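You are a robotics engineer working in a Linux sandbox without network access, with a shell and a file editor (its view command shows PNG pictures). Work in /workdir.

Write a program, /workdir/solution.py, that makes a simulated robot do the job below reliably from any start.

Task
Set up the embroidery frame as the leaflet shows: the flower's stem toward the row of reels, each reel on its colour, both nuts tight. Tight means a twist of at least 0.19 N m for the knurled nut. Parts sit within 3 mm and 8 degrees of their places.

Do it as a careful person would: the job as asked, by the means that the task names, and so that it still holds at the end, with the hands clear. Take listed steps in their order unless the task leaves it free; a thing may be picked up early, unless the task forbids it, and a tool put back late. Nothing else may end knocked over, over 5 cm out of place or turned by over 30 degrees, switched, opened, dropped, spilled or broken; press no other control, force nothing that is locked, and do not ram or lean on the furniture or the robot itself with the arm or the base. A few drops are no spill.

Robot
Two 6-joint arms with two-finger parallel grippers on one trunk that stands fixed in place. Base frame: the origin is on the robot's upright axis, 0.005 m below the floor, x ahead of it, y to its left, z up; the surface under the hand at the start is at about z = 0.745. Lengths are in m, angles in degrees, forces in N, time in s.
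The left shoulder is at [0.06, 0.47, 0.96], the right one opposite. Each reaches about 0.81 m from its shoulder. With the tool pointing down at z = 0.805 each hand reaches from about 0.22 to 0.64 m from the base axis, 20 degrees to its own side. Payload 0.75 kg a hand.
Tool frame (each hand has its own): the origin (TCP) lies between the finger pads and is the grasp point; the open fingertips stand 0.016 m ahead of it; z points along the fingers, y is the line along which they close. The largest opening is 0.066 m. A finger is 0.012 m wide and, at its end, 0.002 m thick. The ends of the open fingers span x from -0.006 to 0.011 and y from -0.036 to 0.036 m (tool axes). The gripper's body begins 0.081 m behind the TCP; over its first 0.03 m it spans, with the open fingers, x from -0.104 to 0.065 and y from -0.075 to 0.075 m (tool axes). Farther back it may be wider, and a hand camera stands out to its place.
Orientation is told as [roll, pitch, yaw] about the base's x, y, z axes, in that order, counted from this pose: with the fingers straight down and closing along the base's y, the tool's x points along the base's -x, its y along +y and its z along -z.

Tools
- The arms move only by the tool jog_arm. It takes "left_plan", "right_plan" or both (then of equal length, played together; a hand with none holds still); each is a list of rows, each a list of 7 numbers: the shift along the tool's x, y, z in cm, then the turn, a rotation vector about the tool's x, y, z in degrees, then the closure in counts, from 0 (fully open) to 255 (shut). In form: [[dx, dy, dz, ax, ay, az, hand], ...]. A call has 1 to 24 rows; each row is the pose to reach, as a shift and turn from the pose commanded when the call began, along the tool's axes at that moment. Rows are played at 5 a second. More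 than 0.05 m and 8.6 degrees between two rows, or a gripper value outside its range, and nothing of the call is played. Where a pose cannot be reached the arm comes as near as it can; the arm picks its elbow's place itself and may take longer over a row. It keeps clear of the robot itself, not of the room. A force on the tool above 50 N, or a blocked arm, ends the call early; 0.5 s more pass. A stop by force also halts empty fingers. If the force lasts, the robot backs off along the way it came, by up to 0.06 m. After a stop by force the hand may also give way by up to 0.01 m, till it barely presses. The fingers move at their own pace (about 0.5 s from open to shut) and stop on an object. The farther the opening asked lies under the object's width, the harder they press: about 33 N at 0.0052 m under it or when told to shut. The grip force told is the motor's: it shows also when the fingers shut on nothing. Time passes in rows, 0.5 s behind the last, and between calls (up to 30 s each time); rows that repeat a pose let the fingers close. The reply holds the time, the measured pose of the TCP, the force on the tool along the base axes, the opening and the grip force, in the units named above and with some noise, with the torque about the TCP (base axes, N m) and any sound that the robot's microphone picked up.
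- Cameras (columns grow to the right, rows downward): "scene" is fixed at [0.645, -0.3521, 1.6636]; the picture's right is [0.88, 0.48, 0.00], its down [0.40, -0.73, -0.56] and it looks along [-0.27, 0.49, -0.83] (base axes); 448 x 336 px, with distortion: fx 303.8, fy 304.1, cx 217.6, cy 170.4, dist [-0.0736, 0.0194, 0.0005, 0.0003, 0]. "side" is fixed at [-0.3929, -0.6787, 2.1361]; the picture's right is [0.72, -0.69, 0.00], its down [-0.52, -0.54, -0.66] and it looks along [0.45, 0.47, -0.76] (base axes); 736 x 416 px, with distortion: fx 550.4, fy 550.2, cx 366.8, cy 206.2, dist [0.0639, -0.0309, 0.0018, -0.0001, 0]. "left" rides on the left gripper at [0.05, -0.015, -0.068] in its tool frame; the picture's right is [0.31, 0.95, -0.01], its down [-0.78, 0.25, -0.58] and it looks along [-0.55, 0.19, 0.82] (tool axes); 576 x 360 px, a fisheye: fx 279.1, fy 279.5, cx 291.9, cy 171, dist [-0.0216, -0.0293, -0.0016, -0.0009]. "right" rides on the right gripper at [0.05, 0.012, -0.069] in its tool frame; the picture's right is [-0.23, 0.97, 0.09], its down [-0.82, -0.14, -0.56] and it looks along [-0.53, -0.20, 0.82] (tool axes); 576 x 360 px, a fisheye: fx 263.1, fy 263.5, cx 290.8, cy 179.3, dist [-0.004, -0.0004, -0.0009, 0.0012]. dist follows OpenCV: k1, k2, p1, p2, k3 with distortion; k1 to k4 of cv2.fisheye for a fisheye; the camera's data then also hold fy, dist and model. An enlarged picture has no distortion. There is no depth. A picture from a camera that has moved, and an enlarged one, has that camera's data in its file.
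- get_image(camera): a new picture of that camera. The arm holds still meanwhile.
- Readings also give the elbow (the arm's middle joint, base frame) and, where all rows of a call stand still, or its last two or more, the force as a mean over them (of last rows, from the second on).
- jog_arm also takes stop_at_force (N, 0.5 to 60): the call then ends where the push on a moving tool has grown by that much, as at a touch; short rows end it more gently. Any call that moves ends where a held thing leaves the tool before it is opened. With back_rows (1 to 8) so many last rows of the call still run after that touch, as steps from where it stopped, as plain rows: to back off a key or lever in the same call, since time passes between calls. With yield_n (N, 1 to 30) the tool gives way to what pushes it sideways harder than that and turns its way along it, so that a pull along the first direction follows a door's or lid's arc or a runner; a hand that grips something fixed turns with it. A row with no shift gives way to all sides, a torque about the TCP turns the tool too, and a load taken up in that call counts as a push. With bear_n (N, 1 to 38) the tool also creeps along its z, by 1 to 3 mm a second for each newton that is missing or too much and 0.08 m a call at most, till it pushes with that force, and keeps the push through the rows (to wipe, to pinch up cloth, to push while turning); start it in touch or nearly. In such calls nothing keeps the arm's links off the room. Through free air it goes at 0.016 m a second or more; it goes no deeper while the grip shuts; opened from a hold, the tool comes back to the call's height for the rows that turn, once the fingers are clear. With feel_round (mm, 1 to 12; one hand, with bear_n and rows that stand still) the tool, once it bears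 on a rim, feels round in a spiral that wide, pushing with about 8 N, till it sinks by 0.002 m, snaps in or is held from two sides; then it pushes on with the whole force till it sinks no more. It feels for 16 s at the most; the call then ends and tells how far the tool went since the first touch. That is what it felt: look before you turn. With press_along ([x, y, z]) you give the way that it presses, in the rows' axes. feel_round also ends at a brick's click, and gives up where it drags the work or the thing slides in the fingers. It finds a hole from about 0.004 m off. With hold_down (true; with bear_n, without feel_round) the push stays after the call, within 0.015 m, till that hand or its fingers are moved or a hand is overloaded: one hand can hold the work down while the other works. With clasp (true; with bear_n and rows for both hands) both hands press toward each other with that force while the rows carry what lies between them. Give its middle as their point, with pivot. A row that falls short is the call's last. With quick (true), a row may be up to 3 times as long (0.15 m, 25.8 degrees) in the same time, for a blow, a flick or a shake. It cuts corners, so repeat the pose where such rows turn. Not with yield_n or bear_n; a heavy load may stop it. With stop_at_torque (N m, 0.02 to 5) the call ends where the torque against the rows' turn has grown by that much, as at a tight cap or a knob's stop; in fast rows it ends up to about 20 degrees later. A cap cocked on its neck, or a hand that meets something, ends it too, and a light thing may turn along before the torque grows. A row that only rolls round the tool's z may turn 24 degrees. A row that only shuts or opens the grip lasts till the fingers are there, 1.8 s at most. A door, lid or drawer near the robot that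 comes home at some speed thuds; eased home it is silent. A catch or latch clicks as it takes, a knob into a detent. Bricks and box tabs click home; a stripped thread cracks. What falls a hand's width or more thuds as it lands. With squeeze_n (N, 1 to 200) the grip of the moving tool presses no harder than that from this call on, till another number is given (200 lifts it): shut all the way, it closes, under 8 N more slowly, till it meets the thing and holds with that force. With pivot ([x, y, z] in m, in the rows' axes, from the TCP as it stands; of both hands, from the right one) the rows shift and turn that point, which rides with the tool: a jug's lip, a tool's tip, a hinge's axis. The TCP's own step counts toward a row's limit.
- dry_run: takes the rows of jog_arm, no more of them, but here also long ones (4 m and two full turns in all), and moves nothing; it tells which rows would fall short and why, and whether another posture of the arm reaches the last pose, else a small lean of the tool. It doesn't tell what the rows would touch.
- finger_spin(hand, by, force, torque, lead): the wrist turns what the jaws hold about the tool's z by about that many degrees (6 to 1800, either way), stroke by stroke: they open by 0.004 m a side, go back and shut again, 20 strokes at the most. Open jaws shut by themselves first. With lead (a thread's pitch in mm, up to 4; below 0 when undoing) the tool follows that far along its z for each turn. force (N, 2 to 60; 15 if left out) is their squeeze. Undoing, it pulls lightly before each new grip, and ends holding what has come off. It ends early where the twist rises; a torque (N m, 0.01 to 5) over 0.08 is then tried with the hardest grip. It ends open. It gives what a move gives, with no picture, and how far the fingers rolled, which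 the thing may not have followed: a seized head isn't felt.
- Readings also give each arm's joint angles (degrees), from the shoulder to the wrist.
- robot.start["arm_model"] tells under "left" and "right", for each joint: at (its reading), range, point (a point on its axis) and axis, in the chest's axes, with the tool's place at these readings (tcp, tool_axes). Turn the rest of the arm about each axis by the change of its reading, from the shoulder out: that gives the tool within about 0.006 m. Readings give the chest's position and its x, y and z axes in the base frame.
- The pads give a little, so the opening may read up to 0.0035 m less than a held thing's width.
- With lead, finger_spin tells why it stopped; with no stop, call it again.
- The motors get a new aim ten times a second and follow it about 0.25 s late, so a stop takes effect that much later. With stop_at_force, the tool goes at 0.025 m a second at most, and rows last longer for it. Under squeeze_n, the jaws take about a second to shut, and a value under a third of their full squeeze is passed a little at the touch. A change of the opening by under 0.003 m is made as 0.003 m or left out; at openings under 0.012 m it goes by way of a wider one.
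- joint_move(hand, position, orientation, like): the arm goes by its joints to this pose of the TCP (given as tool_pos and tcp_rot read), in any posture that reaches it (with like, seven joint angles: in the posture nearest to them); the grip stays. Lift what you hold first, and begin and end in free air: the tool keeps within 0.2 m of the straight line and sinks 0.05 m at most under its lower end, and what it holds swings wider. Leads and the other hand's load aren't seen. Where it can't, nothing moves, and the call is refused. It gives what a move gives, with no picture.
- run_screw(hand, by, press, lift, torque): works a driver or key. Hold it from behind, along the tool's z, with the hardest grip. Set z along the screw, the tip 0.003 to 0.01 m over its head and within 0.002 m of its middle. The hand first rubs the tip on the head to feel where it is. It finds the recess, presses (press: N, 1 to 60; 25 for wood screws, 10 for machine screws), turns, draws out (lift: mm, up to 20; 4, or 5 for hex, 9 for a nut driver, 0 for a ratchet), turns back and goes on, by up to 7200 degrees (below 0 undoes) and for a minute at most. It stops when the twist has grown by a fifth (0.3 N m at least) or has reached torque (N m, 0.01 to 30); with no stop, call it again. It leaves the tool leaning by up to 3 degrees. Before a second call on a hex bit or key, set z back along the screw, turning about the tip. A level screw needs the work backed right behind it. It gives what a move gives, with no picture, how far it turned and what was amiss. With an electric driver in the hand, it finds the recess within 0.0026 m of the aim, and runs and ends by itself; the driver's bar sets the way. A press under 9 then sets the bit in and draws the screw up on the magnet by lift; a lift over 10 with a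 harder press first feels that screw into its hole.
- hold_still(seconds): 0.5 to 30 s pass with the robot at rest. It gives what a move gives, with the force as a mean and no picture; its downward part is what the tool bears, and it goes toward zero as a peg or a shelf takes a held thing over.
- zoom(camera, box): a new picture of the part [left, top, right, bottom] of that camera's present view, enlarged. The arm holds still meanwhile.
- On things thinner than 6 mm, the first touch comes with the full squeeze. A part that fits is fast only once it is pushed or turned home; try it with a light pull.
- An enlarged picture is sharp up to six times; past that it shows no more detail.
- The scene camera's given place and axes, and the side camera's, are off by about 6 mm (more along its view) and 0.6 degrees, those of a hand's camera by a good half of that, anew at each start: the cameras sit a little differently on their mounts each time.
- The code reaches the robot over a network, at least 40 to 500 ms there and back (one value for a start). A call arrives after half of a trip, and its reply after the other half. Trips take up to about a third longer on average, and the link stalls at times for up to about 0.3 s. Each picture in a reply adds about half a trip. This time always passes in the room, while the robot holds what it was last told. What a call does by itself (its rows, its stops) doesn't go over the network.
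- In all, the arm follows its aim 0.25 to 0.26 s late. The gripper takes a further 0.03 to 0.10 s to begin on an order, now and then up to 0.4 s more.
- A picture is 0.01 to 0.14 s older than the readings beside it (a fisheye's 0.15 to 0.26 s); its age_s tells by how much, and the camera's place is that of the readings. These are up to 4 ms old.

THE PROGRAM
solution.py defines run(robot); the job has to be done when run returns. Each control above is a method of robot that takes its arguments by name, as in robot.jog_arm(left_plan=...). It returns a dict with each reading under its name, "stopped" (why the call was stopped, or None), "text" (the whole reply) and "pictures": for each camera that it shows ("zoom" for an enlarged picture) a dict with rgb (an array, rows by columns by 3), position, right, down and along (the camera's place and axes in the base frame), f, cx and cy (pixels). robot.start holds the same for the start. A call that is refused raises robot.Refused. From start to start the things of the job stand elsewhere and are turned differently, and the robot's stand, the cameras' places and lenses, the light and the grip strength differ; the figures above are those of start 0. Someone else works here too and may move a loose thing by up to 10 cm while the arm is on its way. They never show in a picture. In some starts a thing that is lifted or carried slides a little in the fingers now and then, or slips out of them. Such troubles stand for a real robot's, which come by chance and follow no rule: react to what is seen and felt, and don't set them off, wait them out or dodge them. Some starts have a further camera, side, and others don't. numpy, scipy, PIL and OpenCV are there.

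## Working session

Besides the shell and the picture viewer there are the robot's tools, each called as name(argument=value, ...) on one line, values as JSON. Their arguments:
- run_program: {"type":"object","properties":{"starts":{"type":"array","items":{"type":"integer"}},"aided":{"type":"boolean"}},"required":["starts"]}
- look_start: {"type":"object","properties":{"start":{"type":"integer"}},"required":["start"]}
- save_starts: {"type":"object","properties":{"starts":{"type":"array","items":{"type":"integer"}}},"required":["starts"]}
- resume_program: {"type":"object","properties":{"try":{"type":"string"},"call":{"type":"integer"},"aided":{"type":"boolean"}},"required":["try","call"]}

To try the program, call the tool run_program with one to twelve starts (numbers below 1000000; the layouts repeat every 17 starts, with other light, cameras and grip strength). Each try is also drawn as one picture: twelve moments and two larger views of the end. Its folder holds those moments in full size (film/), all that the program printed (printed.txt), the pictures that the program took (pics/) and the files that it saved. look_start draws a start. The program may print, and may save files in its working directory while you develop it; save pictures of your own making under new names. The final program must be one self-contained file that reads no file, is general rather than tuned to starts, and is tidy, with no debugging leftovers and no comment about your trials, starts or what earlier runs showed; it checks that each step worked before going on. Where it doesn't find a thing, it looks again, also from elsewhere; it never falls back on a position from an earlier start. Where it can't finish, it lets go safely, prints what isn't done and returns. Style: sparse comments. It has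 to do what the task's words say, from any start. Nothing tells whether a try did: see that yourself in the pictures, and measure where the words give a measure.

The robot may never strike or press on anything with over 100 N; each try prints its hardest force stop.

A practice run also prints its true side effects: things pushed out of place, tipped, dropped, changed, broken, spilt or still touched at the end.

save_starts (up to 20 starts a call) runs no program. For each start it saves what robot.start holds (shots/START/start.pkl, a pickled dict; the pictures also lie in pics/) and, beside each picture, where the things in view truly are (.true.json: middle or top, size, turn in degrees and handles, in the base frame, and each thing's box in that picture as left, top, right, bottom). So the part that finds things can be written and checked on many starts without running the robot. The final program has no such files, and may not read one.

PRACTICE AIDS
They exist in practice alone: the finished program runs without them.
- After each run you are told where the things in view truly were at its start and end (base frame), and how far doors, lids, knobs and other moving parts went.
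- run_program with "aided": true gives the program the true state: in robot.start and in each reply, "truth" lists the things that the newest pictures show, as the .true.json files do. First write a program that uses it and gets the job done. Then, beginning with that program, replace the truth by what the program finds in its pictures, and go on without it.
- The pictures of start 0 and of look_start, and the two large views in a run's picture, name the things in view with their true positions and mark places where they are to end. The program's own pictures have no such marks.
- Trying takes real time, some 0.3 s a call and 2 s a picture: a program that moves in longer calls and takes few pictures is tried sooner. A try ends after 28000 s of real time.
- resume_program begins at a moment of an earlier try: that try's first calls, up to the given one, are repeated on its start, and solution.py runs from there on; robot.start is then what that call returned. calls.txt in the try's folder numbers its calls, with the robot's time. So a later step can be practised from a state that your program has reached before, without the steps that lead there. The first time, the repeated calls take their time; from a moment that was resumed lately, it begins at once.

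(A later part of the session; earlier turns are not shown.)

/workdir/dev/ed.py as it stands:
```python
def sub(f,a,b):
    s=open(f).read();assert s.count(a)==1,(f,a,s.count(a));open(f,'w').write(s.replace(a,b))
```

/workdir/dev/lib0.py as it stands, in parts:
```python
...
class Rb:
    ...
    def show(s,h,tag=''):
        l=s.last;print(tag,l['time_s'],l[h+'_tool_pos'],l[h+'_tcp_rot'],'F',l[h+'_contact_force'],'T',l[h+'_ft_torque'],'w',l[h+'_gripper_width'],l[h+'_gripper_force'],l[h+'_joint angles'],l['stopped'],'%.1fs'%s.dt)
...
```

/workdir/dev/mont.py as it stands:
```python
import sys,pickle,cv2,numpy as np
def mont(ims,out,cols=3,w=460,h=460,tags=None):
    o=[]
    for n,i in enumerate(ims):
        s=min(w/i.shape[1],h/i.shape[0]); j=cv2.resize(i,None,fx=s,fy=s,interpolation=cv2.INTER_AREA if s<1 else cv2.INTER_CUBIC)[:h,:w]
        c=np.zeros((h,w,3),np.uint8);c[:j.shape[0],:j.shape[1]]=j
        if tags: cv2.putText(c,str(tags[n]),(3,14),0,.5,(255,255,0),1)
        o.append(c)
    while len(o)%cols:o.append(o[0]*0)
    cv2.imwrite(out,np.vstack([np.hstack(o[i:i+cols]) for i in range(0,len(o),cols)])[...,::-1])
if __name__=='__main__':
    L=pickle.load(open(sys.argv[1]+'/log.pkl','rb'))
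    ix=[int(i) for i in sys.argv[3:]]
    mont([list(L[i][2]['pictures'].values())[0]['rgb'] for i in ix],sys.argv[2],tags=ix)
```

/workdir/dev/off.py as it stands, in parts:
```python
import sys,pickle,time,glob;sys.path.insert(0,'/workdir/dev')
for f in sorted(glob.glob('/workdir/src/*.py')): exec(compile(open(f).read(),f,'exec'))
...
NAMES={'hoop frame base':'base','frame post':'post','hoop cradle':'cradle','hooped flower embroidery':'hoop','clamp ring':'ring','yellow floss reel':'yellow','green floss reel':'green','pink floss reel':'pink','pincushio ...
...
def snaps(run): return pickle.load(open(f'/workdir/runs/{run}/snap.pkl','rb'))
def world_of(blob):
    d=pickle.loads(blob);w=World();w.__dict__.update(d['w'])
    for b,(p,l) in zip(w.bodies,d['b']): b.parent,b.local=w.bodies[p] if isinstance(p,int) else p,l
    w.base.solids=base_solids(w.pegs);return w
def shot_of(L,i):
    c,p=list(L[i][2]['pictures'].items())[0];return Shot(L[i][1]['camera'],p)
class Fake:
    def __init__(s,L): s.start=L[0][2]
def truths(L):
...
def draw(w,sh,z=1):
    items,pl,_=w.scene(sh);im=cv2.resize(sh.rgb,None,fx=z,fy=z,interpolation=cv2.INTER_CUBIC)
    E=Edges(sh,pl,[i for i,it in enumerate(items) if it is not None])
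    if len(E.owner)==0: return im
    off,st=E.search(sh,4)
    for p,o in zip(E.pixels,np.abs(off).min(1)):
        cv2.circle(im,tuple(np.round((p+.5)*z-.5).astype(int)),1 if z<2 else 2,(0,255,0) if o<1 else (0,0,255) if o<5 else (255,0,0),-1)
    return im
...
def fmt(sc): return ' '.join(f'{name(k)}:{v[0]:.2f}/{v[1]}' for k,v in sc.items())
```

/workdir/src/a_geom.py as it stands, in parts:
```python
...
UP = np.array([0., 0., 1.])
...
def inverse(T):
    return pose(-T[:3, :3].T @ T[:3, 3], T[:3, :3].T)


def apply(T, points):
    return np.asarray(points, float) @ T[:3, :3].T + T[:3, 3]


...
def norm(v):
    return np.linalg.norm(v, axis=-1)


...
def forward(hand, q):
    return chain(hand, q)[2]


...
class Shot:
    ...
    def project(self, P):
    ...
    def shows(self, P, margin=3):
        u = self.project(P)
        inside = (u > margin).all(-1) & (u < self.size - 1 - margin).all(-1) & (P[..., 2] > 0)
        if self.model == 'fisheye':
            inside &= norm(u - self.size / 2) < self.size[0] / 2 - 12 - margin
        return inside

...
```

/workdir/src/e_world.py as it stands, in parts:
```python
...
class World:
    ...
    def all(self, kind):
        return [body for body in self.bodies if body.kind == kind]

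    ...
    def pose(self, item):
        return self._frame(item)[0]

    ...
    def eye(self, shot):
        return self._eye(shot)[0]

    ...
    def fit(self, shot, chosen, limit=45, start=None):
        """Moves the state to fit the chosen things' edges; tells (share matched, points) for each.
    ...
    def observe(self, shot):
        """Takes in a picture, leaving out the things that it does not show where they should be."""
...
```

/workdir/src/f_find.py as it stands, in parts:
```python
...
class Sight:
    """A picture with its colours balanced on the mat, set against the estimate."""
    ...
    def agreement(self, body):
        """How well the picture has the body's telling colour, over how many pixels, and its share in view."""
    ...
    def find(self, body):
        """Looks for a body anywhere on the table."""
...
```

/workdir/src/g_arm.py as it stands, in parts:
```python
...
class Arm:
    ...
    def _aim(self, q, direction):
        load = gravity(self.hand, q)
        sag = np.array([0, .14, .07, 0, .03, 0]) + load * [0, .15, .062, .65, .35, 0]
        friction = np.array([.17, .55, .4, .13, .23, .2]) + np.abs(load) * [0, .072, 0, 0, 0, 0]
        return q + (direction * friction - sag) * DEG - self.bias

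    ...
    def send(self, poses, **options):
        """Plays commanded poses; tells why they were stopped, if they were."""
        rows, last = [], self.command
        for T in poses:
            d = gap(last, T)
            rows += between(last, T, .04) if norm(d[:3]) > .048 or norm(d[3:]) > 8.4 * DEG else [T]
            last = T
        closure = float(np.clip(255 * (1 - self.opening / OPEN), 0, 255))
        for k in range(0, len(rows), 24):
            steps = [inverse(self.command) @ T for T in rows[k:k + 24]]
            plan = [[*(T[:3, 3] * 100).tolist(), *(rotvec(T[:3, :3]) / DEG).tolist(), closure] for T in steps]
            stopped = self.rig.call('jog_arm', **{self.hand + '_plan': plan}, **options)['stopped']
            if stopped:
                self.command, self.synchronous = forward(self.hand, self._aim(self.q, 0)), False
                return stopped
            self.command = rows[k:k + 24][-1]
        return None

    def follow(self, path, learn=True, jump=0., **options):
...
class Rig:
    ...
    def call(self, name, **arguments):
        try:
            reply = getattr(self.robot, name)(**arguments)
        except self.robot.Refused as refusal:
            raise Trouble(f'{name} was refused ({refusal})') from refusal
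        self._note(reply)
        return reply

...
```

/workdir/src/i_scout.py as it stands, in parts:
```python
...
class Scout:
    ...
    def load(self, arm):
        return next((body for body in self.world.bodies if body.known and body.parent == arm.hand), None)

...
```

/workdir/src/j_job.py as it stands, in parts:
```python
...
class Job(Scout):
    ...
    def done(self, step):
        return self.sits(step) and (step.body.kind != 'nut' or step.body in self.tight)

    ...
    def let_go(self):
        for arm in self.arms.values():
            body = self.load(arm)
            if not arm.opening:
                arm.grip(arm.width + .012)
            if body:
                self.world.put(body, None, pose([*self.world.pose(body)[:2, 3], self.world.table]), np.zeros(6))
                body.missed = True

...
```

run_program(starts=[0,3,4,6,9,13], aided=true)

```text
start 0: the program ran to its end; ended at 415 s after 166 calls; force stops 0; side effects: hf cushion was dropped, not set down; picture: runs/024_start0/film.png
truly, at the start (base frame, m): hoop frame base middle [0.461, 0.186, 0.799], turned -85.0 degrees; frame post middle [0.381, -0.148, 0.768], turned -134.0 degrees; frame post middle [0.34, -0.019, 0.768], turned -80.0 degrees; hoop cradle middle [0.336, 0.49, 0.754], turned -85.0 degrees; hooped flower embroidery middle [0.515, -0.099, 0.752], turned -62.0 degrees; clamp ring middle [0.679, 0.453, 0.75], turned -81.0 degrees; yellow floss reel middle [0.332, 0.045, 0.763], turned 160.0 degrees; green floss reel middle [0.284, -0.124, 0.763], turned -112.0 degrees; pink floss reel middle [0.404, -0.199, 0.763], turned -35.0 degrees; pincushion middle [0.497, -0.205, 0.762], turned -62.0 degrees; knurled nut middle [0.302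, -0.197, 0.752], turned 152.0 degrees; knurled nut middle [0.438, -0.239, 0.752], turned -72.0 degrees; embroidery frame leaflet middle [0.715, 0.094, 0.877], turned -93.0 degrees
truly, at the end (base frame, m): 
calls 166, real 247 s, cpu 40 s

start 3: the program ran to its end; ended at 393 s after 189 calls; force stops 0; side effects: hf nut0 was dropped, not set down; picture: runs/024_start3/film.png
truly, at the start (base frame, m): hoop frame base middle [0.436, 0.093, 0.792], turned -82.0 degrees; frame post middle [0.454, -0.3, 0.759], turned -130.0 degrees; frame post middle [0.634, -0.281, 0.759], turned -114.0 degrees; hoop cradle middle [0.306, 0.342, 0.744], turned -66.0 degrees; hooped flower embroidery middle [0.57, -0.125, 0.741], turned -47.0 degrees; clamp ring middle [0.598, 0.41, 0.738], turned 45.0 degrees; pink floss reel middle [0.293, -0.002, 0.753], turned -71.0 degrees; green floss reel middle [0.517, -0.309, 0.753], turned 152.0 degrees; yellow floss reel middle [0.312, -0.061, 0.753], turned -66.0 degrees; pincushion middle [0.406, -0.086, 0.752], turned -154.0 degrees; knurled nut middle [0.416, -0.253, 0.741], turned -148.0 degrees; knurled nut middle [0.353, -0.282, 0.741], turned -55.0 degrees; embroidery frame leaflet middle [0.725, 0.024, 0.866], turned -81.0 degrees
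truly, at the end (base frame, m): hoop frame base middle [0.436, 0.093, 0.792], turned -82.0 degrees; frame post middle [0.493, -0.273, 0.747], turned -57.0 degrees; frame post middle [0.643, -0.213, 0.747], turned 173.0 degrees; hoop cradle middle [0.306, 0.342, 0.744], turned -66.0 degrees; hooped flower embroidery middle [0.57, -0.125, 0.741], turned -47.0 degrees; clamp ring middle [0.598, 0.41, 0.738], turned 45.0 degrees; pink floss reel middle [0.258, -0.056, 0.745], turned -29.0 degrees; green floss reel middle [0.518, -0.308, 0.753], turned 153.0 degrees; yellow floss reel middle [0.315, -0.039, 0.745], turned -19.0 degrees; pincushion middle [0.364, -0.141, 0.752], turned 80.0 degrees; knurled nut middle [0.415, -0.254, 0.741], turned -141.0 degrees; knurled nut middle [0.353, -0.283, 0.741], turned -55.0 degrees; grey thread cone middle [0.637, -0.394, 0.791], turned -31.0 degrees; embroidery frame leaflet middle [0.725, 0.024, 0.866], turned -81.0 degrees
calls 189, real 241 s, cpu 41 s

start 4: the program ran to its end; ended at 380 s after 195 calls; force stops 0; side effects: hf post0 was dropped, not set down; picture: runs/024_start4/film.png
truly, at the start (base frame, m): hoop frame base middle [0.433, 0.048, 0.803], turned -79.0 degrees; frame post middle [0.56, -0.117, 0.768], turned -84.0 degrees; frame post middle [0.35, -0.311, 0.768], turned -62.0 degrees; hoop cradle middle [0.307, 0.343, 0.752], turned -105.0 degrees; hooped flower embroidery middle [0.611, 0.35, 0.749], turned 108.0 degrees; clamp ring middle [0.496, -0.264, 0.746], turned 124.0 degrees; yellow floss reel middle [0.304, -0.137, 0.761], turned 2.0 degrees; green floss reel middle [0.491, -0.126, 0.761], turned 28.0 degrees; pink floss reel middle [0.257, -0.218, 0.761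], turned -65.0 degrees; pincushion middle [0.352, -0.174, 0.761], turned -43.0 degrees; knurled nut middle [0.362, -0.239, 0.749], turned -19.0 degrees; knurled nut middle [0.283, -0.33, 0.749], turned -133.0 degrees; embroidery frame leaflet middle [0.697, -0.055, 0.874], turned -88.0 degrees
truly, at the end (base frame, m): hoop frame base middle [0.433, 0.048, 0.803], turned -79.0 degrees; frame post middle [0.589, -0.122, 0.768], turned -50.0 degrees; frame post middle [0.35, -0.311, 0.768], turned -62.0 degrees; hoop cradle middle [0.307, 0.343, 0.752], turned -105.0 degrees; hooped flower embroidery middle [0.611, 0.35, 0.749], turned 108.0 degrees; clamp ring middle [0.496, -0.264, 0.746], turned 124.0 degrees; yellow floss reel middle [0.301, -0.128, 0.754], turned -29.0 degrees; green floss reel middle [0.491, -0.127, 0.761], turned 28.0 degrees; pink floss reel middle [0.25, -0.154, 0.754], turned 114.0 degrees; pincushion middle [0.398, -0.21, 0.761], turned 62.0 degrees; knurled nut middle [0.362, -0.237, 0.749], turned -19.0 degrees; knurled nut middle [0.283, -0.33, 0.749], turned -133.0 degrees; grey thread cone middle [0.544, -0.516, 0.804], turned 150.0 degrees; embroidery frame leaflet middle [0.697, -0.055, 0.874], turned -88.0 degrees
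calls 195, real 227 s, cpu 31 s

start 6: the program ran to its end; ended at 416 s after 194 calls; force stops 0; side effects: hf nut0 was dropped, not set down; picture: runs/024_start6/film.png
truly, at the start (base frame, m): hoop frame base middle [0.42, 0.202, 0.788], turned -75.0 degrees; frame post middle [0.304, -0.047, 0.757], turned -108.0 degrees; frame post middle [0.595, -0.139, 0.757], turned -97.0 degrees; hoop cradle middle [0.306, 0.451, 0.743], turned -89.0 degrees; hooped flower embroidery middle [0.599, 0.521, 0.741], turned -41.0 degrees; clamp ring middle [0.523, -0.012, 0.738], turned 54.0 degrees; yellow floss reel middle [0.349, -0.081, 0.752], turned -66.0 degrees; pink floss reel middle [0.487, -0.147, 0.752], turned 4.0 degrees; green floss reel middle [0.419, -0.071, 0.752], turned 140.0 degrees; pincushion middle [0.406, -0.161, 0.751], turned -94.0 degrees; knurled nut middle [0.288, 0.047, 0.741], turned -172.0 degrees; knurled nut middle [0.338, -0.163, 0.741], turned -30.0 degrees; embroidery frame leaflet middle [0.73, 0.144, 0.866], turned -82.0 degrees; pencil cup middle [0.328, 0.708, 0.781], turned -125.0 degrees
truly, at the end (base frame, m): hoop frame base middle [0.42, 0.202, 0.788], turned -75.0 degrees; frame post middle [0.314, -0.082, 0.746], turned -174.0 degrees; frame post middle [0.576, -0.165, 0.746], turned -35.0 degrees; hoop cradle middle [0.306, 0.451, 0.743], turned -89.0 degrees; hooped flower embroidery middle [0.599, 0.521, 0.741], turned -41.0 degrees; clamp ring middle [0.523, -0.012, 0.738], turned 54.0 degrees; yellow floss reel middle [0.347, -0.081, 0.752], turned -66.0 degrees; pink floss reel middle [0.485, -0.147, 0.752], turned 4.0 degrees; green floss reel middle [0.418, -0.071, 0.752], turned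 139.0 degrees; pincushion middle [0.408, -0.154, 0.751], turned -94.0 degrees; knurled nut middle [0.271, 0.091, 0.746], turned -127.0 degrees; knurled nut middle [0.403, -0.234, 0.741], turned -173.0 degrees; pencil cup middle [0.328, 0.708, 0.781], turned -125.0 degrees
calls 194, real 251 s, cpu 38 s

start 9: the program ran to its end; ended at 412 s after 203 calls; force stops 0; side effects: none; picture: runs/024_start9/film.png
truly, at the start (base frame, m): hoop frame base middle [0.379, 0.101, 0.794], turned -84.0 degrees; frame post middle [0.318, -0.097, 0.765], turned 16.0 degrees; frame post middle [0.357, -0.204, 0.765], turned -48.0 degrees; hoop cradle middle [0.265, 0.37, 0.751], turned -108.0 degrees; hooped flower embroidery middle [0.464, -0.101, 0.749], turned 17.0 degrees; clamp ring middle [0.503, 0.391, 0.746], turned 35.0 degrees; yellow floss reel middle [0.365, -0.143, 0.759], turned 95.0 degrees; green floss reel middle [0.501, 0.201, 0.759], turned -135.0 degrees; pink floss reel middle [0.547, -0.242, 0.759], turned -99.0 degrees; pincushion middle [0.385, -0.322, 0.758], turned 2.0 degrees; knurled nut middle [0.37, -0.267, 0.748], turned -90.0 degrees; knurled nut middle [0.524, -0.172, 0.748], turned 14.0 degrees; embroidery frame leaflet middle [0.676, 0.082, 0.874], turned -78.0 degrees
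truly, at the end (base frame, m): hoop frame base middle [0.379, 0.101, 0.794], turned -84.0 degrees; frame post middle [0.252, -0.075, 0.753], turned 70.0 degrees; frame post middle [0.425, -0.187, 0.753], turned 58.0 degrees; hoop cradle middle [0.265, 0.37, 0.751], turned -108.0 degrees; hooped flower embroidery middle [0.465, -0.099, 0.749], turned 17.0 degrees; clamp ring middle [0.503, 0.391, 0.746], turned 35.0 degrees; yellow floss reel middle [0.513, -0.204, 0.752], turned 25.0 degrees; green floss reel middle [0.523, 0.134, 0.752], turned -164.0 degrees; pink floss reel middle [0.547, -0.242, 0.759], turned -99.0 degrees; pincushion middle [0.374, -0.338, 0.758], turned 21.0 degrees; knurled nut middle [0.369, -0.267, 0.748], turned -91.0 degrees; knurled nut middle [0.523, -0.173, 0.748], turned 14.0 degrees; pencil cup middle [0.628, -0.358, 0.789], turned -166.0 degrees; blank card middle [0.46, -0.585, 0.754], turned -47.0 degrees
calls 203, real 266 s, cpu 45 s

start 13: the program ran to its end; ended at 402 s after 193 calls; force stops 0; side effects: hf yellow on the floor; hf green was dropped, not set down; picture: runs/024_start13/film.png
truly, at the start (base frame, m): hoop frame base middle [0.447, 0.178, 0.802], turned -97.0 degrees; frame post middle [0.284, -0.088, 0.77], turned -93.0 degrees; frame post middle [0.278, 0.121, 0.77], turned -174.0 degrees; hoop cradle middle [0.384, 0.432, 0.755], turned -66.0 degrees; hooped flower embroidery middle [0.49, -0.115, 0.753], turned -48.0 degrees; clamp ring middle [0.63, 0.424, 0.75], turned 165.0 degrees; yellow floss reel middle [0.26, -0.183, 0.764], turned -55.0 degrees; pink floss reel middle [0.51, -0.265, 0.764], turned 118.0 degrees; green floss reel middle [0.318, -0.039, 0.764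], turned 47.0 degrees; pincushion middle [0.369, -0.126, 0.763], turned -174.0 degrees; knurled nut middle [0.286, 0.046, 0.753], turned 99.0 degrees; knurled nut middle [0.312, -0.182, 0.753], turned -85.0 degrees; embroidery frame leaflet middle [0.714, 0.028, 0.878], turned -95.0 degrees
truly, at the end (base frame, m): hoop frame base middle [0.447, 0.178, 0.802], turned -97.0 degrees; frame post middle [0.283, -0.089, 0.77], turned -92.0 degrees; frame post middle [0.294, 0.19, 0.758], turned -96.0 degrees; hoop cradle middle [0.384, 0.432, 0.755], turned -66.0 degrees; hooped flower embroidery middle [0.49, -0.115, 0.753], turned -48.0 degrees; clamp ring middle [0.63, 0.424, 0.75], turned 165.0 degrees; yellow floss reel middle [0.052, -0.253, 0.017], turned 37.0 degrees; pink floss reel middle [0.361, -0.16, 0.757], turned 131.0 degrees; green floss reel middle [0.33, -0.081, 0.757], turned -19.0 degrees; pincushion middle [0.322, -0.149, 0.763], turned -168.0 degrees; knurled nut middle [0.285, 0.047, 0.753], turned 99.0 degrees; knurled nut middle [0.124, -0.127, 0.053], turned -96.0 degrees
calls 193, real 292 s, cpu 41 s
```

```bash
cd /workdir && for s in 0 3 4 6 9 13; do echo S$s; grep -h "DROP\|TROUBLE" runs/024_start$s/dbg.txt | cut -c1-130; awk '/DROP/{f=1} f' runs/024_start$s/dbg.txt | grep "found" | cut -c1-90; done
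```

```text
S0
[42 111s] DROP cushion h 0.09 a 0 (array([-33.1,   5.7,  20.4]), 91)
[55 138s] DROP pink h 0.04 a 50 (array([39.4, 39.9, 11.5]), 90)
[68 167s] DROP green h 0.08 a 50 (array([94. , -0. , 11.5]), 90)
[84 204s] DROP yellow h 0.10 a 0 (array([-2.8,  0. , 18.6]), 0)
[106 254s] DROP post h 0.11 a 50 (array([ 28.9, -84. ,  20.2]), 67)
[120 284s] DROP nut h 0.04 a 50 None
[125 294s] TROUBLE the nut is not where it was
[92 223s]   found post post err [ 0.1 -0.2  0.5] tilt 0.0/0
[92 223s]   found post post err [ 0.9 -0.2  0.5] tilt 0.0/0
[130 311s]   found yellow 
[148 364s]   found nut 
[162 403s]   found nut 
S3
[40 96s] DROP cushion h 0.09 a 0 (array([-40.2, -55.6,  19.3]), 180)
[55 129s] DROP pink h 0.03 a 25 (array([-34. , -53.7,  11.8]), 90)
[71 159s] DROP green h 0.05 a 0 (array([ 2.2,  0.2, 19.4]), 0)
[84 182s] DROP yellow h 0.09 a 0 (array([ 4.4, 21.8, 11.5]), 90)
[96 203s] DROP post h 0.11 a 0 (array([39.6, 27.4, 13.5]), 90)
[107 222s] DROP post h 0.04 a 25 (array([ 9.1, 68.8, 13.5]), 90)
[122 246s] DROP nut h 0.06 a 0 (array([ 1.3, -0.9,  7.5]), 0)
[134 266s] DROP nut h 0.11 a 0 (array([ 0.1, -0.7,  7.5]), 0)
[88 189s]   found green green err [ 0.8  0.3 -0.4] tilt 0.0/0
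[139 279s]   found nut nut err [ 0.2  0.3 -0.2] tilt 0.0/0
[139 279s]   found nut nut err [ 0.6  1.1 -0.2] tilt 0.0/0
S4
[43 110s] DROP cushion h 0.04 a 50 (array([ 42.4, -33.1,  19.1]), 0)
[56 136s] DROP pink h 0.03 a 50 (array([-10.4,  65.4,  11.8]), 90)
[68 158s] DROP green h 0.05 a 0 (array([-3.6,  1.4, 19.1]), 0)
[82 185s] DROP yellow h 0.05 a 50 (array([-6.6, 11.3, 12.2]), 90)
[101 211s] TROUBLE the fingers do not get round the post
[114 236s] DROP post h 0.09 a 25 (array([25.7, -3. , 26.3]), 0)
[137 270s] DROP nut h 0.04 a 0 (array([-3.8,  3.3,  7.3]), 0)
[156 295s] TROUBLE the fingers do not get round the nut
[73 167s]   found cushion cushion err [-0.7  0.8 -0.1] tilt 0.0/0
[160 302s]   found green green err [-1.   0.1  0.8] tilt 0.0/0
[160 302s]   found post post err [-0.6  0.7  0.2] tilt 0.0/0
[160 302s]   found nut nut err [-0.8  0.7  0.4] tilt 0.0/0
[160 302s]   found nut nut err [-0.7  1.1  0.4] tilt 0.0/0
[190 369s]   found post post err [ 306.4 -292.     0.2] tilt 0.0/0
S6
[41 99s] DROP cushion h 0.03 a 0 (array([-0.6,  7.5, 17.5]), 0)
[56 125s] DROP pink h 0.06 a 0 (array([-3.4,  0.2, 18.6]), 0)
[69 148s] DROP green h 0.08 a 0 (array([-2.3, -0.4, 18.5]), 0)
[81 169s] DROP yellow h 0.10 a 0 (array([-3.7,  0.1, 18.5]), 0)
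[93 189s] DROP post h 0.10 a 0 (array([  7.7, -34.5,  12.5]), 90)
[108 216s] DROP post h 0.09 a 25 (array([-20.9, -26.3,  12.5]), 90)
[123 249s] DROP nut h 0.11 a 25 (array([-19.1,  43.2,  12.6]), 90)
[139 284s] DROP nut h 0.10 a 50 (array([ 63. , -70.8,   7.5]), 180)
[61 134s]   found cushion cushion err [ 1.7 -0.3 -0.6] tilt 0.0/0
[61 134s]   found pink pink err [ 1.2 -0.2 -0.8] tilt 0.0/0
[74 155s]   found green green err [ 0.4 -0.7 -0.8] tilt 0.0/0
[85 175s]   found yellow yellow err [ 0.7  0.3 -0.8] tilt 0.0/0
[152 320s]   found nut nut err [-0.8  0.5 -0.8] tilt 0.0/180
S9
[44 101s] DROP cushion h 0.04 a 50 (array([-16.5, -10.5,  20.2]), 0)
[58 124s] DROP pink h 0.06 a 0 (array([-6.4,  5.5, 19.7]), 0)
[73 154s] DROP green h 0.07 a 25 (array([ 11.2, -64.1,  12.2]), 90)
[89 186s] DROP yellow h 0.09 a 50 (array([143. , -57.2,  11.6]), 90)
[102 209s] DROP post h 0.11 a 0 (array([-71.7,  23.6,  12.4]), 90)
[114 229s] DROP post h 0.12 a 25 (array([62.8, 19.7, 12.4]), 90)
[127 251s] DROP nut h 0.04 a 0 (array([-6.6,  4.2,  7.4]), 0)
[140 273s] DROP nut h 0.04 a 0 (array([-5.4,  2.7,  7.4]), 0)
[106 215s]   found cushion cushion err [-3.7 -2.3 -0.4] tilt 0.0/0
[118 237s]   found hoop hoop err [-1.7 -1.2 -0.9] tilt 0.0/0 yaw 47.4/17.0
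[118 237s]   found pink pink err [-3.5 -3.3 -0.7] tilt 0.0/0
[151 297s]   found nut nut err [-2.6 -2.  -0.4] tilt 0.0/0
[154 307s]   found nut nut err [-3.1 -0.9 -0.3] tilt 0.0/0
[172 345s]   found yellow yellow err [-357.3 1024.1    6.4] tilt 0.0/90
S13
[41 94s] DROP cushion h 0.11 a 0 (array([-47. , -25. ,  16.9]), 0)
[54 118s] DROP pink h 0.11 a 50 (array([-150. ,  101.7,   10.9]), 90)
[67 142s] DROP green h 0.11 a 50 (array([ 12.5, -44.7,  11.3]), 90)
[79 162s] DROP yellow h 0.08 a 0 (array([-208.5,  -72.5, -728.6]), 90)
[92 182s] DROP post h 0.08 a 0 (array([-1. , -3.6, 24.5]), 0)
[106 213s] DROP post h 0.04 a 25 (array([17.3, 66.1, 12.3]), 90)
[119 234s] DROP nut h 0.07 a 0 (array([-0.7, -1.3,  7.8]), 0)
[135 266s] DROP nut h 0.11 a 50 (array([-27.7, 225.5,   7.8]), 0)
[71 150s]   found cushion cushion err [ 2.1 -0.7  0.2] tilt 0.0/0
[141 279s]   found nut nut err [ 0.2 -1.7 -0.4] tilt 0.0/0
[146 290s]   found post post err [ 1.6 -1.9 -0.1] tilt 0.0/0
[179 371s]   found post post err [ -85.  -159.1   -0.1] tilt 0.0/0
```

```bash
cd /workdir && awk -F'[][ ]' '($2>=83 && $2<=102) || ($2>=139 && $2<=157)' runs/024_start4/dbg.txt | cut -c1-160; awk -F'[][ ]' '($2>=119 && $2<=131)' runs/024_start0/dbg.txt | cut -c1-160
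```

```text
[83 187s]     moved right 3 miss [ 1.2 -0.7  2.4 -0.1 -0.2  0.1] F [-3.2, -2.8, -5.9]
[83 187s] carry post right cost 0.0 tilt -0 True [0.354, -0.313, 0.742]
[84 188s] TEXT jog_arm ['right hand out of reach, approached as far as the arm can: row 2 (row 2: joint 5 at its end (1 is at the shoulder); short by 0.013 m an
[84 188s]     moved right 3 miss [ -0.1  -1.  -23.6   0.1  -0.1  -0. ] F [-0.4, -1.1, -5.9]
[85 193s]     moved right 20 miss [  5.    2.  -16.3   0.1  -0.3   0.1] F [2.8, 1.7, 4.2]
[86 194s]   grip right 39.9 -> 39.8 0.0
[87 194s] TIPPED yellow floss reel [0.301, -0.128, 0.754] 90
[87 194s]   see right  base:0.48/36 ring:0.86/183 cush:0.62/25 post:0.89/83 post:0.87/12 righ:0.82/117
[88 196s]     moved right 1 miss [ 5.4  2.1 -0.7  0.3 -0.9  0.1] F [9.5, 5.1, -4.1]
[88 196s]     nudge [-5.5 -2.2  0.7 -0.4  0.9 -0.1]
[89 197s]     moved right 1 miss [ 3.9  1.   0.1  0.5 -1.   0.3] F [0.9, 1.1, -5.4]
[89 197s]     nudge [-4.3 -1.2 -0.1 -0.3  0.4 -0.3]
[90 198s]     moved right 1 miss [ 2.9  0.8 -0.1  0.5 -0.8  0.3] F [-2.7, -2.3, -1.8]
[90 198s]     nudge [-3.2 -0.9  0.  -0.2  0.2 -0.4]
[91 199s]     moved right 1 miss [ 2.9  0.8 -0.   0.4 -0.8  0.3] F [-4.5, -2.1, -2.6]
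[91 199s]     nudge [-3.2 -0.9  0.  -0.2  0.2 -0.4]
[92 200s]     moved right 1 miss [ 2.9  0.8 -0.   0.4 -0.7  0.3] F [-2.6, -2.9, -0.7]
[92 200s]     nudge [-3.2 -0.9  0.  -0.2  0.2 -0.4]
[93 202s]     moved right 1 miss [ 2.9  0.8 -0.   0.4 -0.8  0.3] F [-4.8, -3.2, -0.4]
[94 203s]     moved right 4 miss [ 6.1  2.5 -2.9  0.6 -0.8  0. ] F [1.7, 0.6, 3.9]
[94 203s]     nudge [-6.2 -2.7  1.9 -0.6  0.8 -0. ]
[95 204s]     moved right 1 miss [ 3.4  0.7 -0.6  0.4 -0.9  0.2] F [-0.3, 0.1, -7.8]
[95 204s]     nudge [-3.6 -0.7  0.6 -0.3  0.1 -0.1]
[96 205s]     moved right 1 miss [ 3.6  0.7 -0.1  0.4 -0.7  0. ] F [1.8, 1.0, -6.2]
[96 205s]     nudge [-3.8 -0.8  0.1 -0.3 -0.  -0.1]
[97 206s]     moved right 1 miss [ 3.8  1.  -0.1  0.6 -1.   0. ] F [-2.6, -1.1, -2.7]
[97 206s]     nudge [-4.  -1.1  0.1 -0.5  0.1 -0.1]
[98 208s]     moved right 1 miss [ 3.4  1.9  0.2  0.6 -0.9 -0.1] F [-2.0, -2.1, -1.2]
[98 208s]     nudge [-3.6 -2.  -0.2 -0.6 -0.   0.1]
[99 209s]     moved right 1 miss [ 3.3  2.  -0.1  0.6 -0.9 -0.1] F [0.7, 0.7, -2.8]
[99 209s]     nudge [-3.6 -2.  -0.2 -0.6 -0.   0.1]
[100 210s]     moved right 1 miss [ 3.3  2.  -0.1  0.6 -0.9 -0. ] F [-0.2, 0.4, -1.3]
[100 210s]     nudge [-3.6 -2.  -0.2 -0.6 -0.  -0. ]
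[101 211s]     moved right 1 miss [ 3.3  2.  -0.1  0.6 -0.9  0. ] F [-0.4, -0.8, -2.3]
[101 211s] TROUBLE the fingers do not get round the post
[101 211s] carry post right cost 0.5 tilt 18 True [0.563, -0.119, 0.742]
[102 213s]     moved right 6 miss [-5.7 -3.8  2.4  0.4 -1.2 -0.2] F [-0.2, -0.4, -7.2]
[139 274s]     moved right 4 miss [-4.2 -4.   3.2  0.2 -0.5 -0. ] F [-0.8, 0.0, -7.2]
[140 277s]     moved right 14 miss [  7.7   5.2 -10.3   0.2   0.    0.1] F [2.5, -0.2, 4.6]
[141 278s]   grip right 39.9 -> 40.6 0.1
[142 278s]   see right  ring:0.75/72 righ:0.86/117 nut:0.74/61
[143 280s]     moved right 2 miss [ 8.7  5.5  0.   1.2 -1.9 -0.1] F [7.5, 2.7, -1.3]
[143 280s]     nudge [-9.  -5.8  0.1 -1.3  1.9  0. ]
[144 282s]     moved right 1 miss [ 8.7  5.6  0.1  1.1 -1.7 -0.1] F [6.6, 2.3, -2.0]
[144 282s]     nudge [-9.  -5.8  0.1 -1.3  1.9  0. ]
[145 283s]     moved right 1 miss [ 7.2  5.  -0.   1.2 -1.8  0.2] F [3.8, 1.3, 1.4]
[145 283s]     nudge [-7.6 -5.3  0.6 -1.1  1.8 -0.3]
[146 284s]     moved right 1 miss [ 3.3  2.5 -4.3  0.5 -1.   0.2] F [-4.0, -2.2, 2.0]
[146 284s]     nudge [-3.7 -2.6  4.4 -0.5  0.5 -0.3]
[147 285s]     moved right 1 miss [ 3.6  2.6 -2.4  0.6 -1.1  0.2] F [5.0, 3.2, -5.8]
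[147 285s]     nudge [-4.  -2.8  2.7 -0.6  0.6 -0.2]
[148 286s]     moved right 1 miss [ 3.6  2.6 -2.5  0.7 -1.   0. ] F [5.1, 3.2, -5.6]
[149 288s]     moved right 3 miss [ 3.9  2.9 -3.7  0.3 -0.7  0.3] F [-0.1, 0.3, 7.8]
[149 288s]     nudge [-4.  -3.   2.8 -0.3  0.7 -0.3]
[150 289s]     moved right 1 miss [ 4.1  2.4 -2.2  0.5 -1.1  0.2] F [-4.6, -1.0, -4.1]
[150 289s]     nudge [-4.4 -2.6  2.3 -0.3  0.5 -0.3]
[151 290s]     moved right 1 miss [ 3.8  2.3 -2.2  0.6 -1.2  0.2] F [-3.4, -1.7, -4.6]
[151 290s]     nudge [-4.  -2.5  2.2 -0.2  0.4 -0.3]
[152 291s]     moved right 1 miss [ 3.9  1.8 -1.9  0.6 -1.2  0.2] F [-2.9, -1.7, -5.0]
[152 291s]     nudge [-4.1 -2.   1.9 -0.2  0.4 -0.3]
[153 292s]     moved right 1 miss [ 3.9  1.8 -1.9  0.5 -1.1  0.1] F [-2.9, -1.5, -3.1]
[153 292s]     nudge [-4.1 -2.   1.9 -0.2  0.4 -0.3]
[154 293s]     moved right 1 miss [ 3.9  1.8 -1.9  0.6 -1.1  0.1] F [0.2, -0.3, -3.5]
[154 293s]     nudge [-4.1 -2.   1.9 -0.2  0.4 -0.3]
[155 294s]     moved right 1 miss [ 3.9  1.8 -1.9  0.5 -1.1  0.1] F [-0.2, 0.0, -6.8]
[155 294s]     nudge [-4.1 -2.   1.9 -0.2  0.4 -0.3]
[156 295s]     moved right 1 miss [ 3.9  1.8 -1.9  0.5 -1.1  0.1] F [0.2, -0.7, -4.6]
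[156 295s] TROUBLE the fingers do not get round the nut
[157 298s]     moved right 8 miss [-7.9 -7.7 -2.5  0.1 -1.1 -0.7] F [-1.8, 1.0, -6.9]
[119 281s]     moved right 4 miss [ 0.4  0.4  0.1 -0.   0.1  0.2] F [-9.7, -11.5, 2.8]
[120 284s] TEXT hold_still []
[120 284s] DROP nut h 0.04 a 50 None
[121 286s]     moved right 3 miss [ 0.9  0.1  0.2  0.2 -0.   0.1] F [2.5, 2.8, -7.5]
[121 286s] carry nut right cost 0.2 tilt -0 True [0.44, -0.239, 0.745]
[122 288s]     moved right 4 miss [-0.6 -0.8  0.6  0.1  0.1  0.1] F [-0.9, -0.2, -6.0]
[123 293s]     moved right 19 miss [1.3 0.5 1.1 0.2 0.1 0.1] F [1.3, 2.1, 4.6]
[124 294s]   grip right 36.5 -> 36.7 0.1
[125 294s]   see right  hoop:0.64/48 righ:0.80/106 nut:0.11/42
[125 294s] MISSED ['nut']
[125 294s] RETRIEVE nut False 
[125 294s] TROUBLE the nut is not where it was
[126 298s]     moved right 7 miss [ 0.3 -1.  -0.4 -0.2 -0.1 -0.5] F [-0.4, -0.5, -7.3]
[127 303s]     moved right 18 miss [-0.2  0.6 -0.2 -0.  -0.3  0.1] F [9.7, -0.6, 4.3]
[128 306s]   grip right 66.0 -> 65.7 0.0
[129 311s]     moved left 20 miss [-0.3 -1.1  0.4 -0.1  0.3  0. ] F [-5.3, 10.9, -3.6]
[130 311s]   see left  base:0.82/283 crad:0.59/15 ring:0.79/85 hoop:0.70/128 post:0.65/30 left:0.80/101
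[130 311s]   found yellow 
[131 316s]     moved left 11 miss [ 0.5  0.9 -0.5  0.2  0.2 -0.2] F [1.2, -1.8, 4.1]
```

```bash
cd /workdir && python3 - <<'E'
import pickle
L=pickle.load(open('/workdir/runs/024_start4/log.pkl','rb'))
print([(j['range']) for j in L[0][2]['arm_model']['right']['joints']] if 'joints' in L[0][2]['arm_model']['right'] else L[0][2]['arm_model']['right'])
for i in list(range(78,96))+[102,103,104,140,143,150]:
    n,k,r=L[i]
    if 'right_joint angles' in r: print(i,n,r['right_joint angles'],r['right_tool_pos'],r['right_tcp_rot'],[l for l in r['text'].split('\n') if l and not l.startswith(('left_','right_','time_s','chest'))])
E
```

```text
{'at': [51.32, 14.3, 0.0, 83.6, 0.01, 82.99, 51.25], 'range': [[-175.0, 175.0], [-104.0, 70.0], [0.0, 0.0], [2.0, 178.0], [-175.0, 175.0], [-105.0, 126.0], [-175.0, 175.0]], 'point': [[0.06, -0.47, -0.048], [0.06, -0.47, 0.0], [0.06, -0.47, 0.0], [0.1424, -0.3671, 0.276], [0.2662, -0.2125, 0.2485], [0.3281, -0.1352, 0.2348], [0.3271, -0.1364, 0.13]], 'axis': [[0.0, 0.0, 1.0], [-0.7806, 0.625, 0.0], [0.0, 0.0, 0.0], [-0.7806, 0.625, 0.0], [0.6191, 0.7732, -0.1374], [-0.7806, 0.625, 0.0002], [-0.0099, -0.012, -0.9999]], 'slides': [False, False, False, False, False, False, False], 'tcp': [0.3262, -0.1376, 0.035], 'tool_axes': [[-1.0, -0.0003, 0.0091], [-0.0004, 0.9999, -0.012], [-0.0091, -0.012, -0.9999]]}
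78 jog_arm [53.3, 30.5, 0.0, 104.1, 1.3, 46.2, -38.2] [0.3051, -0.136, 0.7777] [1.3, 0.1, 90.5] ["right joints allow a turn about the tool's z of: [210.0, -130.0]"]
79 jog_arm [53.0, 26.8, 0.0, 103.2, 1.4, 51.0, -38.6] [0.3065, -0.1362, 0.8085] [1.4, 0.1, 90.7] ["right joints allow a turn about the tool's z of: [210.0, -130.0]"]
80 jog_arm [57.0, 56.2, 0.0, 55.6, -8.2, 115.6, -34.6] [0.3074, -0.1367, 0.8323] [24.7, 42.7, 101.0] ["right joints allow a turn about the tool's z of: [210.0, -140.0]"]
81 jog_arm [57.2, 58.1, 0.0, 52.6, -9.0, 119.5, -34.8] [0.3065, -0.1366, 0.836] [26.6, 45.2, 102.4] ["right joints allow a turn about the tool's z of: [210.0, -140.0]"]
82 hold_still [57.2, 58.1, 0.0, 52.6, -9.0, 119.5, -34.8] [0.3065, -0.1366, 0.836] [26.6, 45.2, 102.4] []
83 jog_arm [57.2, 54.2, 0.0, 51.8, -9.7, 124.1, -35.8] [0.3078, -0.1375, 0.8784] [26.4, 45.3, 102.4] ["right joints allow a turn about the tool's z of: [210.0, -130.0]"]
84 jog_arm [57.1, 52.5, 0.0, 51.7, -10.0, 125.8, -36.3] [0.3079, -0.1387, 0.8954] [26.3, 45.2, 102.4] ['right hand out of reach, approached as far as the arm can: row 2 (row 2: joint 5 at its end (1 is at the shoulder); short by 0.013 m and 0.0 degrees)', "right joints allow a turn about the tool's z of: [210.0, -130.0]"]
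85 jog_arm [28.2, 15.3, 0.0, 121.8, 1.2, 43.2, -18.6] [0.3578, -0.3068, 0.8139] [0.9, 0.0, 45.8] ["right joints allow a turn about the tool's z of: [190.0, -150.0]"]
86 jog_arm [28.2, 15.3, 0.0, 121.8, 1.2, 43.2, -18.6] [0.3578, -0.3069, 0.8139] [0.9, 0.0, 45.8] ["right joints allow a turn about the tool's z of: [190.0, -150.0]"]
88 jog_arm [28.3, 15.2, 0.0, 122.3, 1.0, 42.3, -18.3] [0.3583, -0.3068, 0.8134] [0.6, -0.6, 45.8] ["right joints allow a turn about the tool's z of: [190.0, -150.0]"]
89 jog_arm [28.1, 15.0, 0.0, 122.3, 1.3, 42.8, -18.9] [0.3571, -0.3078, 0.8142] [0.9, -0.2, 46.0] ["right joints allow a turn about the tool's z of: [190.0, -150.0]"]
90 jog_arm [28.1, 15.0, 0.0, 122.3, 1.4, 43.0, -19.1] [0.3561, -0.308, 0.8141] [1.0, 0.0, 46.1] ["right joints allow a turn about the tool's z of: [190.0, -150.0]"]
91 jog_arm [28.1, 15.0, 0.0, 122.3, 1.4, 43.0, -19.1] [0.3561, -0.308, 0.8141] [1.0, 0.0, 46.1] ["right joints allow a turn about the tool's z of: [190.0, -150.0]"]
92 jog_arm [28.1, 15.0, 0.0, 122.3, 1.5, 43.0, -19.1] [0.3561, -0.308, 0.8141] [1.0, 0.0, 46.1] ["right joints allow a turn about the tool's z of: [190.0, -150.0]"]
93 jog_arm [28.1, 15.0, 0.0, 122.3, 1.5, 43.0, -19.1] [0.3561, -0.308, 0.8141] [1.0, 0.0, 46.1] ["right joints allow a turn about the tool's z of: [190.0, -150.0]"]
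94 jog_arm [28.1, 18.1, 0.0, 122.7, 1.5, 38.8, -18.8] [0.3591, -0.3064, 0.7948] [0.8, -0.7, 45.7] ["right joints allow a turn about the tool's z of: [190.0, -150.0]"]
95 jog_arm [28.0, 17.8, 0.0, 122.7, 1.7, 39.9, -19.2] [0.3566, -0.3083, 0.7961] [1.1, 0.0, 45.8] ["right joints allow a turn about the tool's z of: [190.0, -150.0]"]
102 jog_arm [27.9, 0.6, 0.0, 117.3, 1.6, 61.2, -18.7] [0.3503, -0.3106, 0.9192] [1.1, -1.3, 45.8] ["right joints allow a turn about the tool's z of: [190.0, -150.0]"]
103 jog_arm [33.8, 48.2, 0.0, 58.4, 5.6, 55.1, -15.3] [0.561, -0.1154, 0.8407] [0.5, -19.0, 46.5] ["right joints allow a turn about the tool's z of: [190.0, -160.0]"]
104 jog_arm [33.8, 48.2, 0.0, 58.4, 5.6, 55.1, -15.3] [0.561, -0.1154, 0.8407] [0.5, -19.0, 46.5] ["right joints allow a turn about the tool's z of: [190.0, -160.0]"]
140 jog_arm [29.5, 17.0, 0.0, 129.5, 4.9, 42.8, 9.8] [0.2964, -0.3229, 0.7827] [1.1, 9.7, 15.9] ["right joints allow a turn about the tool's z of: [160.0, -180.0]"]
143 jog_arm [29.5, 17.0, 0.0, 131.0, 5.1, 39.2, 9.6] [0.2971, -0.323, 0.7771] [1.5, 7.6, 15.8] ["right joints allow a turn about the tool's z of: [160.0, -180.0]"]
150 jog_arm [29.5, 20.7, 0.0, 131.1, 5.0, 37.1, 9.3] [0.2928, -0.326, 0.7579] [0.9, 9.2, 16.0] ["right joints allow a turn about the tool's z of: [160.0, -180.0]"]
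```

```bash
cd /workdir && cat runs/01[6-9]*/dbg.txt runs/02[0-4]*/dbg.txt | grep "TEXT\|REFUSED" | sed 's/^\[[0-9]* [0-9]*s\] //; s/[0-9.]\+/N/g' | cut -c1-170 | sort | uniq -c | sort -rn | head -20
python3 - <<'E'
import sys;sys.path.insert(0,'/workdir/dev')
from ed import sub
f='/workdir/src/g_arm.py'
sub(f,"""            stopped = self.rig.call('jog_arm', **{self.hand + '_plan': plan}, **options)['stopped']
            if stopped:
                self.command, self.synchronous = forward(self.hand, self._aim(self.q, 0)), False
                return stopped
            self.command = rows[k:k + 24][-1]
        return None
""","""            reply = self.rig.call('jog_arm', **{self.hand + '_plan': plan}, **options)
            self.command = rows[k:k + 24][-1]
            if reply['stopped'] or 'out of reach' in reply['text']:
                self.command, self.synchronous = forward(self.hand, self._aim(self.q, 0)), False
            if reply['stopped']:
                return reply['stopped']
        return None
""")
sub('/workdir/src/j_job.py',"""            body = self.load(arm)
            if not arm.opening:
""","""            body, arm.synchronous = self.load(arm), False
            if not arm.opening:
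""")
E
export OMP_NUM_THREADS=1 OPENBLAS_NUM_THREADS=1
cat > dev/lying.py <<'E'
# collects the pictures in which tipped parts show
exec(open('/workdir/dev/off.py').read())
D=[];ims=[];tags=[];done=set()
for run in sorted(glob.glob('/workdir/runs/024*')):
    run=run.split('/')[-1];L=load(run);S=snaps(run)
    raw=pickle.load(open(f'/workdir/runs/{run}/log.pkl','rb'))
    for (kind,i),blob in S.items():
        if kind!='pic' or i<38: continue
        w=world_of(blob);sh=shot_of(L,i);D.append((run,i,blob,raw[i]))
        for t in L[i][2].get('truth',[]):
            if t['name'] in NAMES and t['tilt']>20:
                P=apply(inverse(w.eye(sh)),t['centre']);key=(run,t['name'],tuple(t['centre'][:2]))
                if sh.shows(P,30) and norm(P)<.3 and key not in done and sh.project(P)[1]<200:
                    done.add(key);r=int(.045*sh.focal[0]/norm(P));ims.append(cv2.getRectSubPix(sh.rgb,(2*r,2*r),tuple(map(float,sh.project(P)))));tags.append(f"{run[9:]} {i} {NAMES[t['name']]} {t['tilt']}")
pickle.dump(D,open('/tmp/lying.pkl','wb'));print(len(D),len(ims))
mont(ims[:35],'/workdir/pics/show.png',7,210,210,tags)
E
python3 dev/lying.py
```

```text
     49 TEXT jog_arm ['stops so far: N, the hardest at N N']
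     43 TEXT hold_still []
      7 TEXT jog_arm ['heard: thud']
      1 TEXT jog_arm ['right hand out of reach, approached as far as the arm can: row N (row N: joint N at its end (N is at the shoulder); short by N m and N degrees)']
      1 TEXT jog_arm ['heard: thud, thud, thud']
      1 TEXT hold_still ['heard: thud']
168 21
```

View /workdir/pics/show.png

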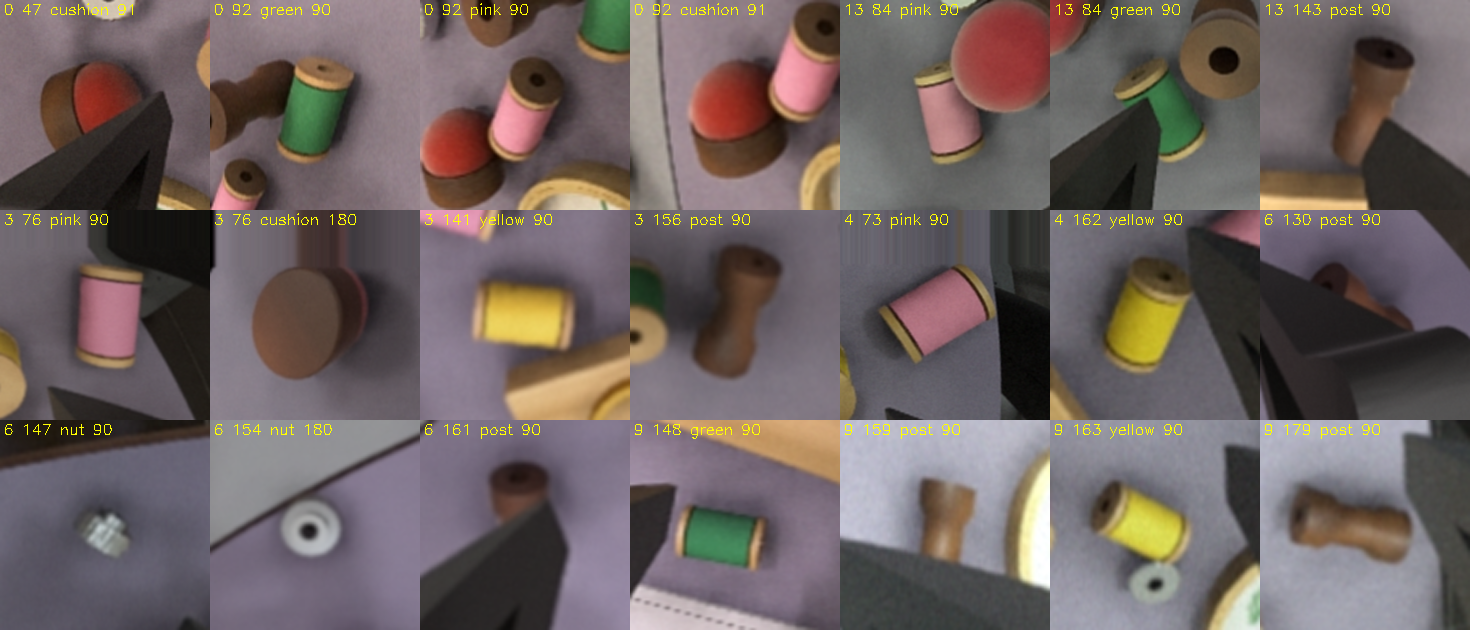

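```bash
cd /workdir && export OMP_NUM_THREADS=1 OPENBLAS_NUM_THREADS=1
cat > dev/ff.py <<'E'
exec(open('/workdir/dev/off.py').read())
D={(r[9:],i):(b,l) for r,i,b,l in pickle.load(open('/tmp/lying.pkl','rb'))};ims=[];tags=[]
def crop(w,sh,c,R=.05,raw=False):
    P=apply(inverse(w.eye(sh)),c);r=int(R*sh.focal[0]/norm(P))*4
    return cv2.getRectSubPix(cv2.resize(sh.rgb,None,fx=4,fy=4,interpolation=cv2.INTER_CUBIC) if raw else draw(w,sh,4),(2*r,2*r),tuple(map(float,sh.project(P)*4+1.5)))
for run,i,kind in(('4',190,'post'),('9',172,'yellow'),('13',179,'post'),('0',130,'yellow'),('0',148,'nut'),('0',162,'nut'),('9',118,'hoop'),('6',152,'nut')):
    blob,l=D[run,i];w=world_of(blob);sh=shot_of({i:l},i);w.observe(sh);b=[b for b in w.all(kind) if not b.known or kind=='hoop'][0]
    s=Sight(w,sh);ok=s.find(b)
    if not ok: print(run,i,'no');continue
    print(run,i,kind,w.pose(b)[:3,3],fmt(w.fit(sh,[b],4)),s.agreement(b));R=.09 if kind=='hoop' else .05
    ims+=[crop(w,sh,w.pose(b)[:3,3]+UP*.02,R),crop(w,sh,w.pose(b)[:3,3]+UP*.02,R,True)];tags+=[f'{run} {i} {kind}']*2
# the best side views of lying posts
V=[]
for (run,i),(blob,l) in D.items():
    for t in l[2].get('truth',[]):
        if NAMES.get(t['name']) in('post',) and t['tilt']==90:
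            w=world_of(blob);sh=shot_of({i:(l[0],l[1],{'pictures':{c:{**p,'rgb':cv2.imdecode(p['rgb'],1) if p['rgb'].ndim<3 else p['rgb']} for c,p in l[2]['pictures'].items()}})},i);P=apply(inverse(w.eye(sh)),t['centre'])
            if sh.shows(P,20) and sh.project(P)[1]<130: V.append((norm(P),run,i,crop(w,sh,t['centre'],.035,True)))
for v in sorted(V,key=lambda v:v[0])[:8]: ims.append(v[3]);tags.append(f'{v[1]} {v[2]}')
mont(ims,'/workdir/pics/show.png',6,250,250,tags)
E
python3 - <<'E'
import sys;sys.path.insert(0,'/workdir/dev')
from ed import sub
sub('/workdir/dev/off.py',"    c,p=list(L[i][2]['pictures'].items())[0];return","    c,p=list(L[i][2]['pictures'].items())[0]\n    if p['rgb'].ndim<3: p={**p,'rgb':cv2.imdecode(p['rgb'],1)}\n    return")
E
python3 dev/ff.py
```

```text
4 190 post [ 0.66 -0.61  0.74] post:0.52/19 (np.float64(0.5821045135912362), np.int64(54), np.float64(1.0))
9 172 yellow [0.16 0.82 0.74] yellow:0.54/26 (np.float64(0.8403219239459436), np.int64(38), np.float64(1.0))
13 179 post [ 0.2  -0.24  0.75] post:0.56/12 (np.float64(0.6644000541319705), np.int64(603), np.float64(1.0))
0 130 yellow [0.33 0.04 0.74] yellow:0.64/28 (np.float64(0.8193177435662415), np.int64(145), np.float64(1.0))
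0 148 nut [ 0.23 -0.27  0.74] nut:0.70/17 (np.float64(0.9534101441471245), np.int64(211), np.float64(0.9208211143695014))
0 162 no
9 118 hoop [ 0.47 -0.1   0.74] hoop:0.67/76 (np.float64(0.5345217751351817), np.float64(1877.6979073406605), np.float64(0.5593952483801296))
6 152 nut [ 0.4  -0.23  0.73] nut:0.64/21 (np.float64(0.9898641649758767), np.int64(207), np.float64(1.0))
```

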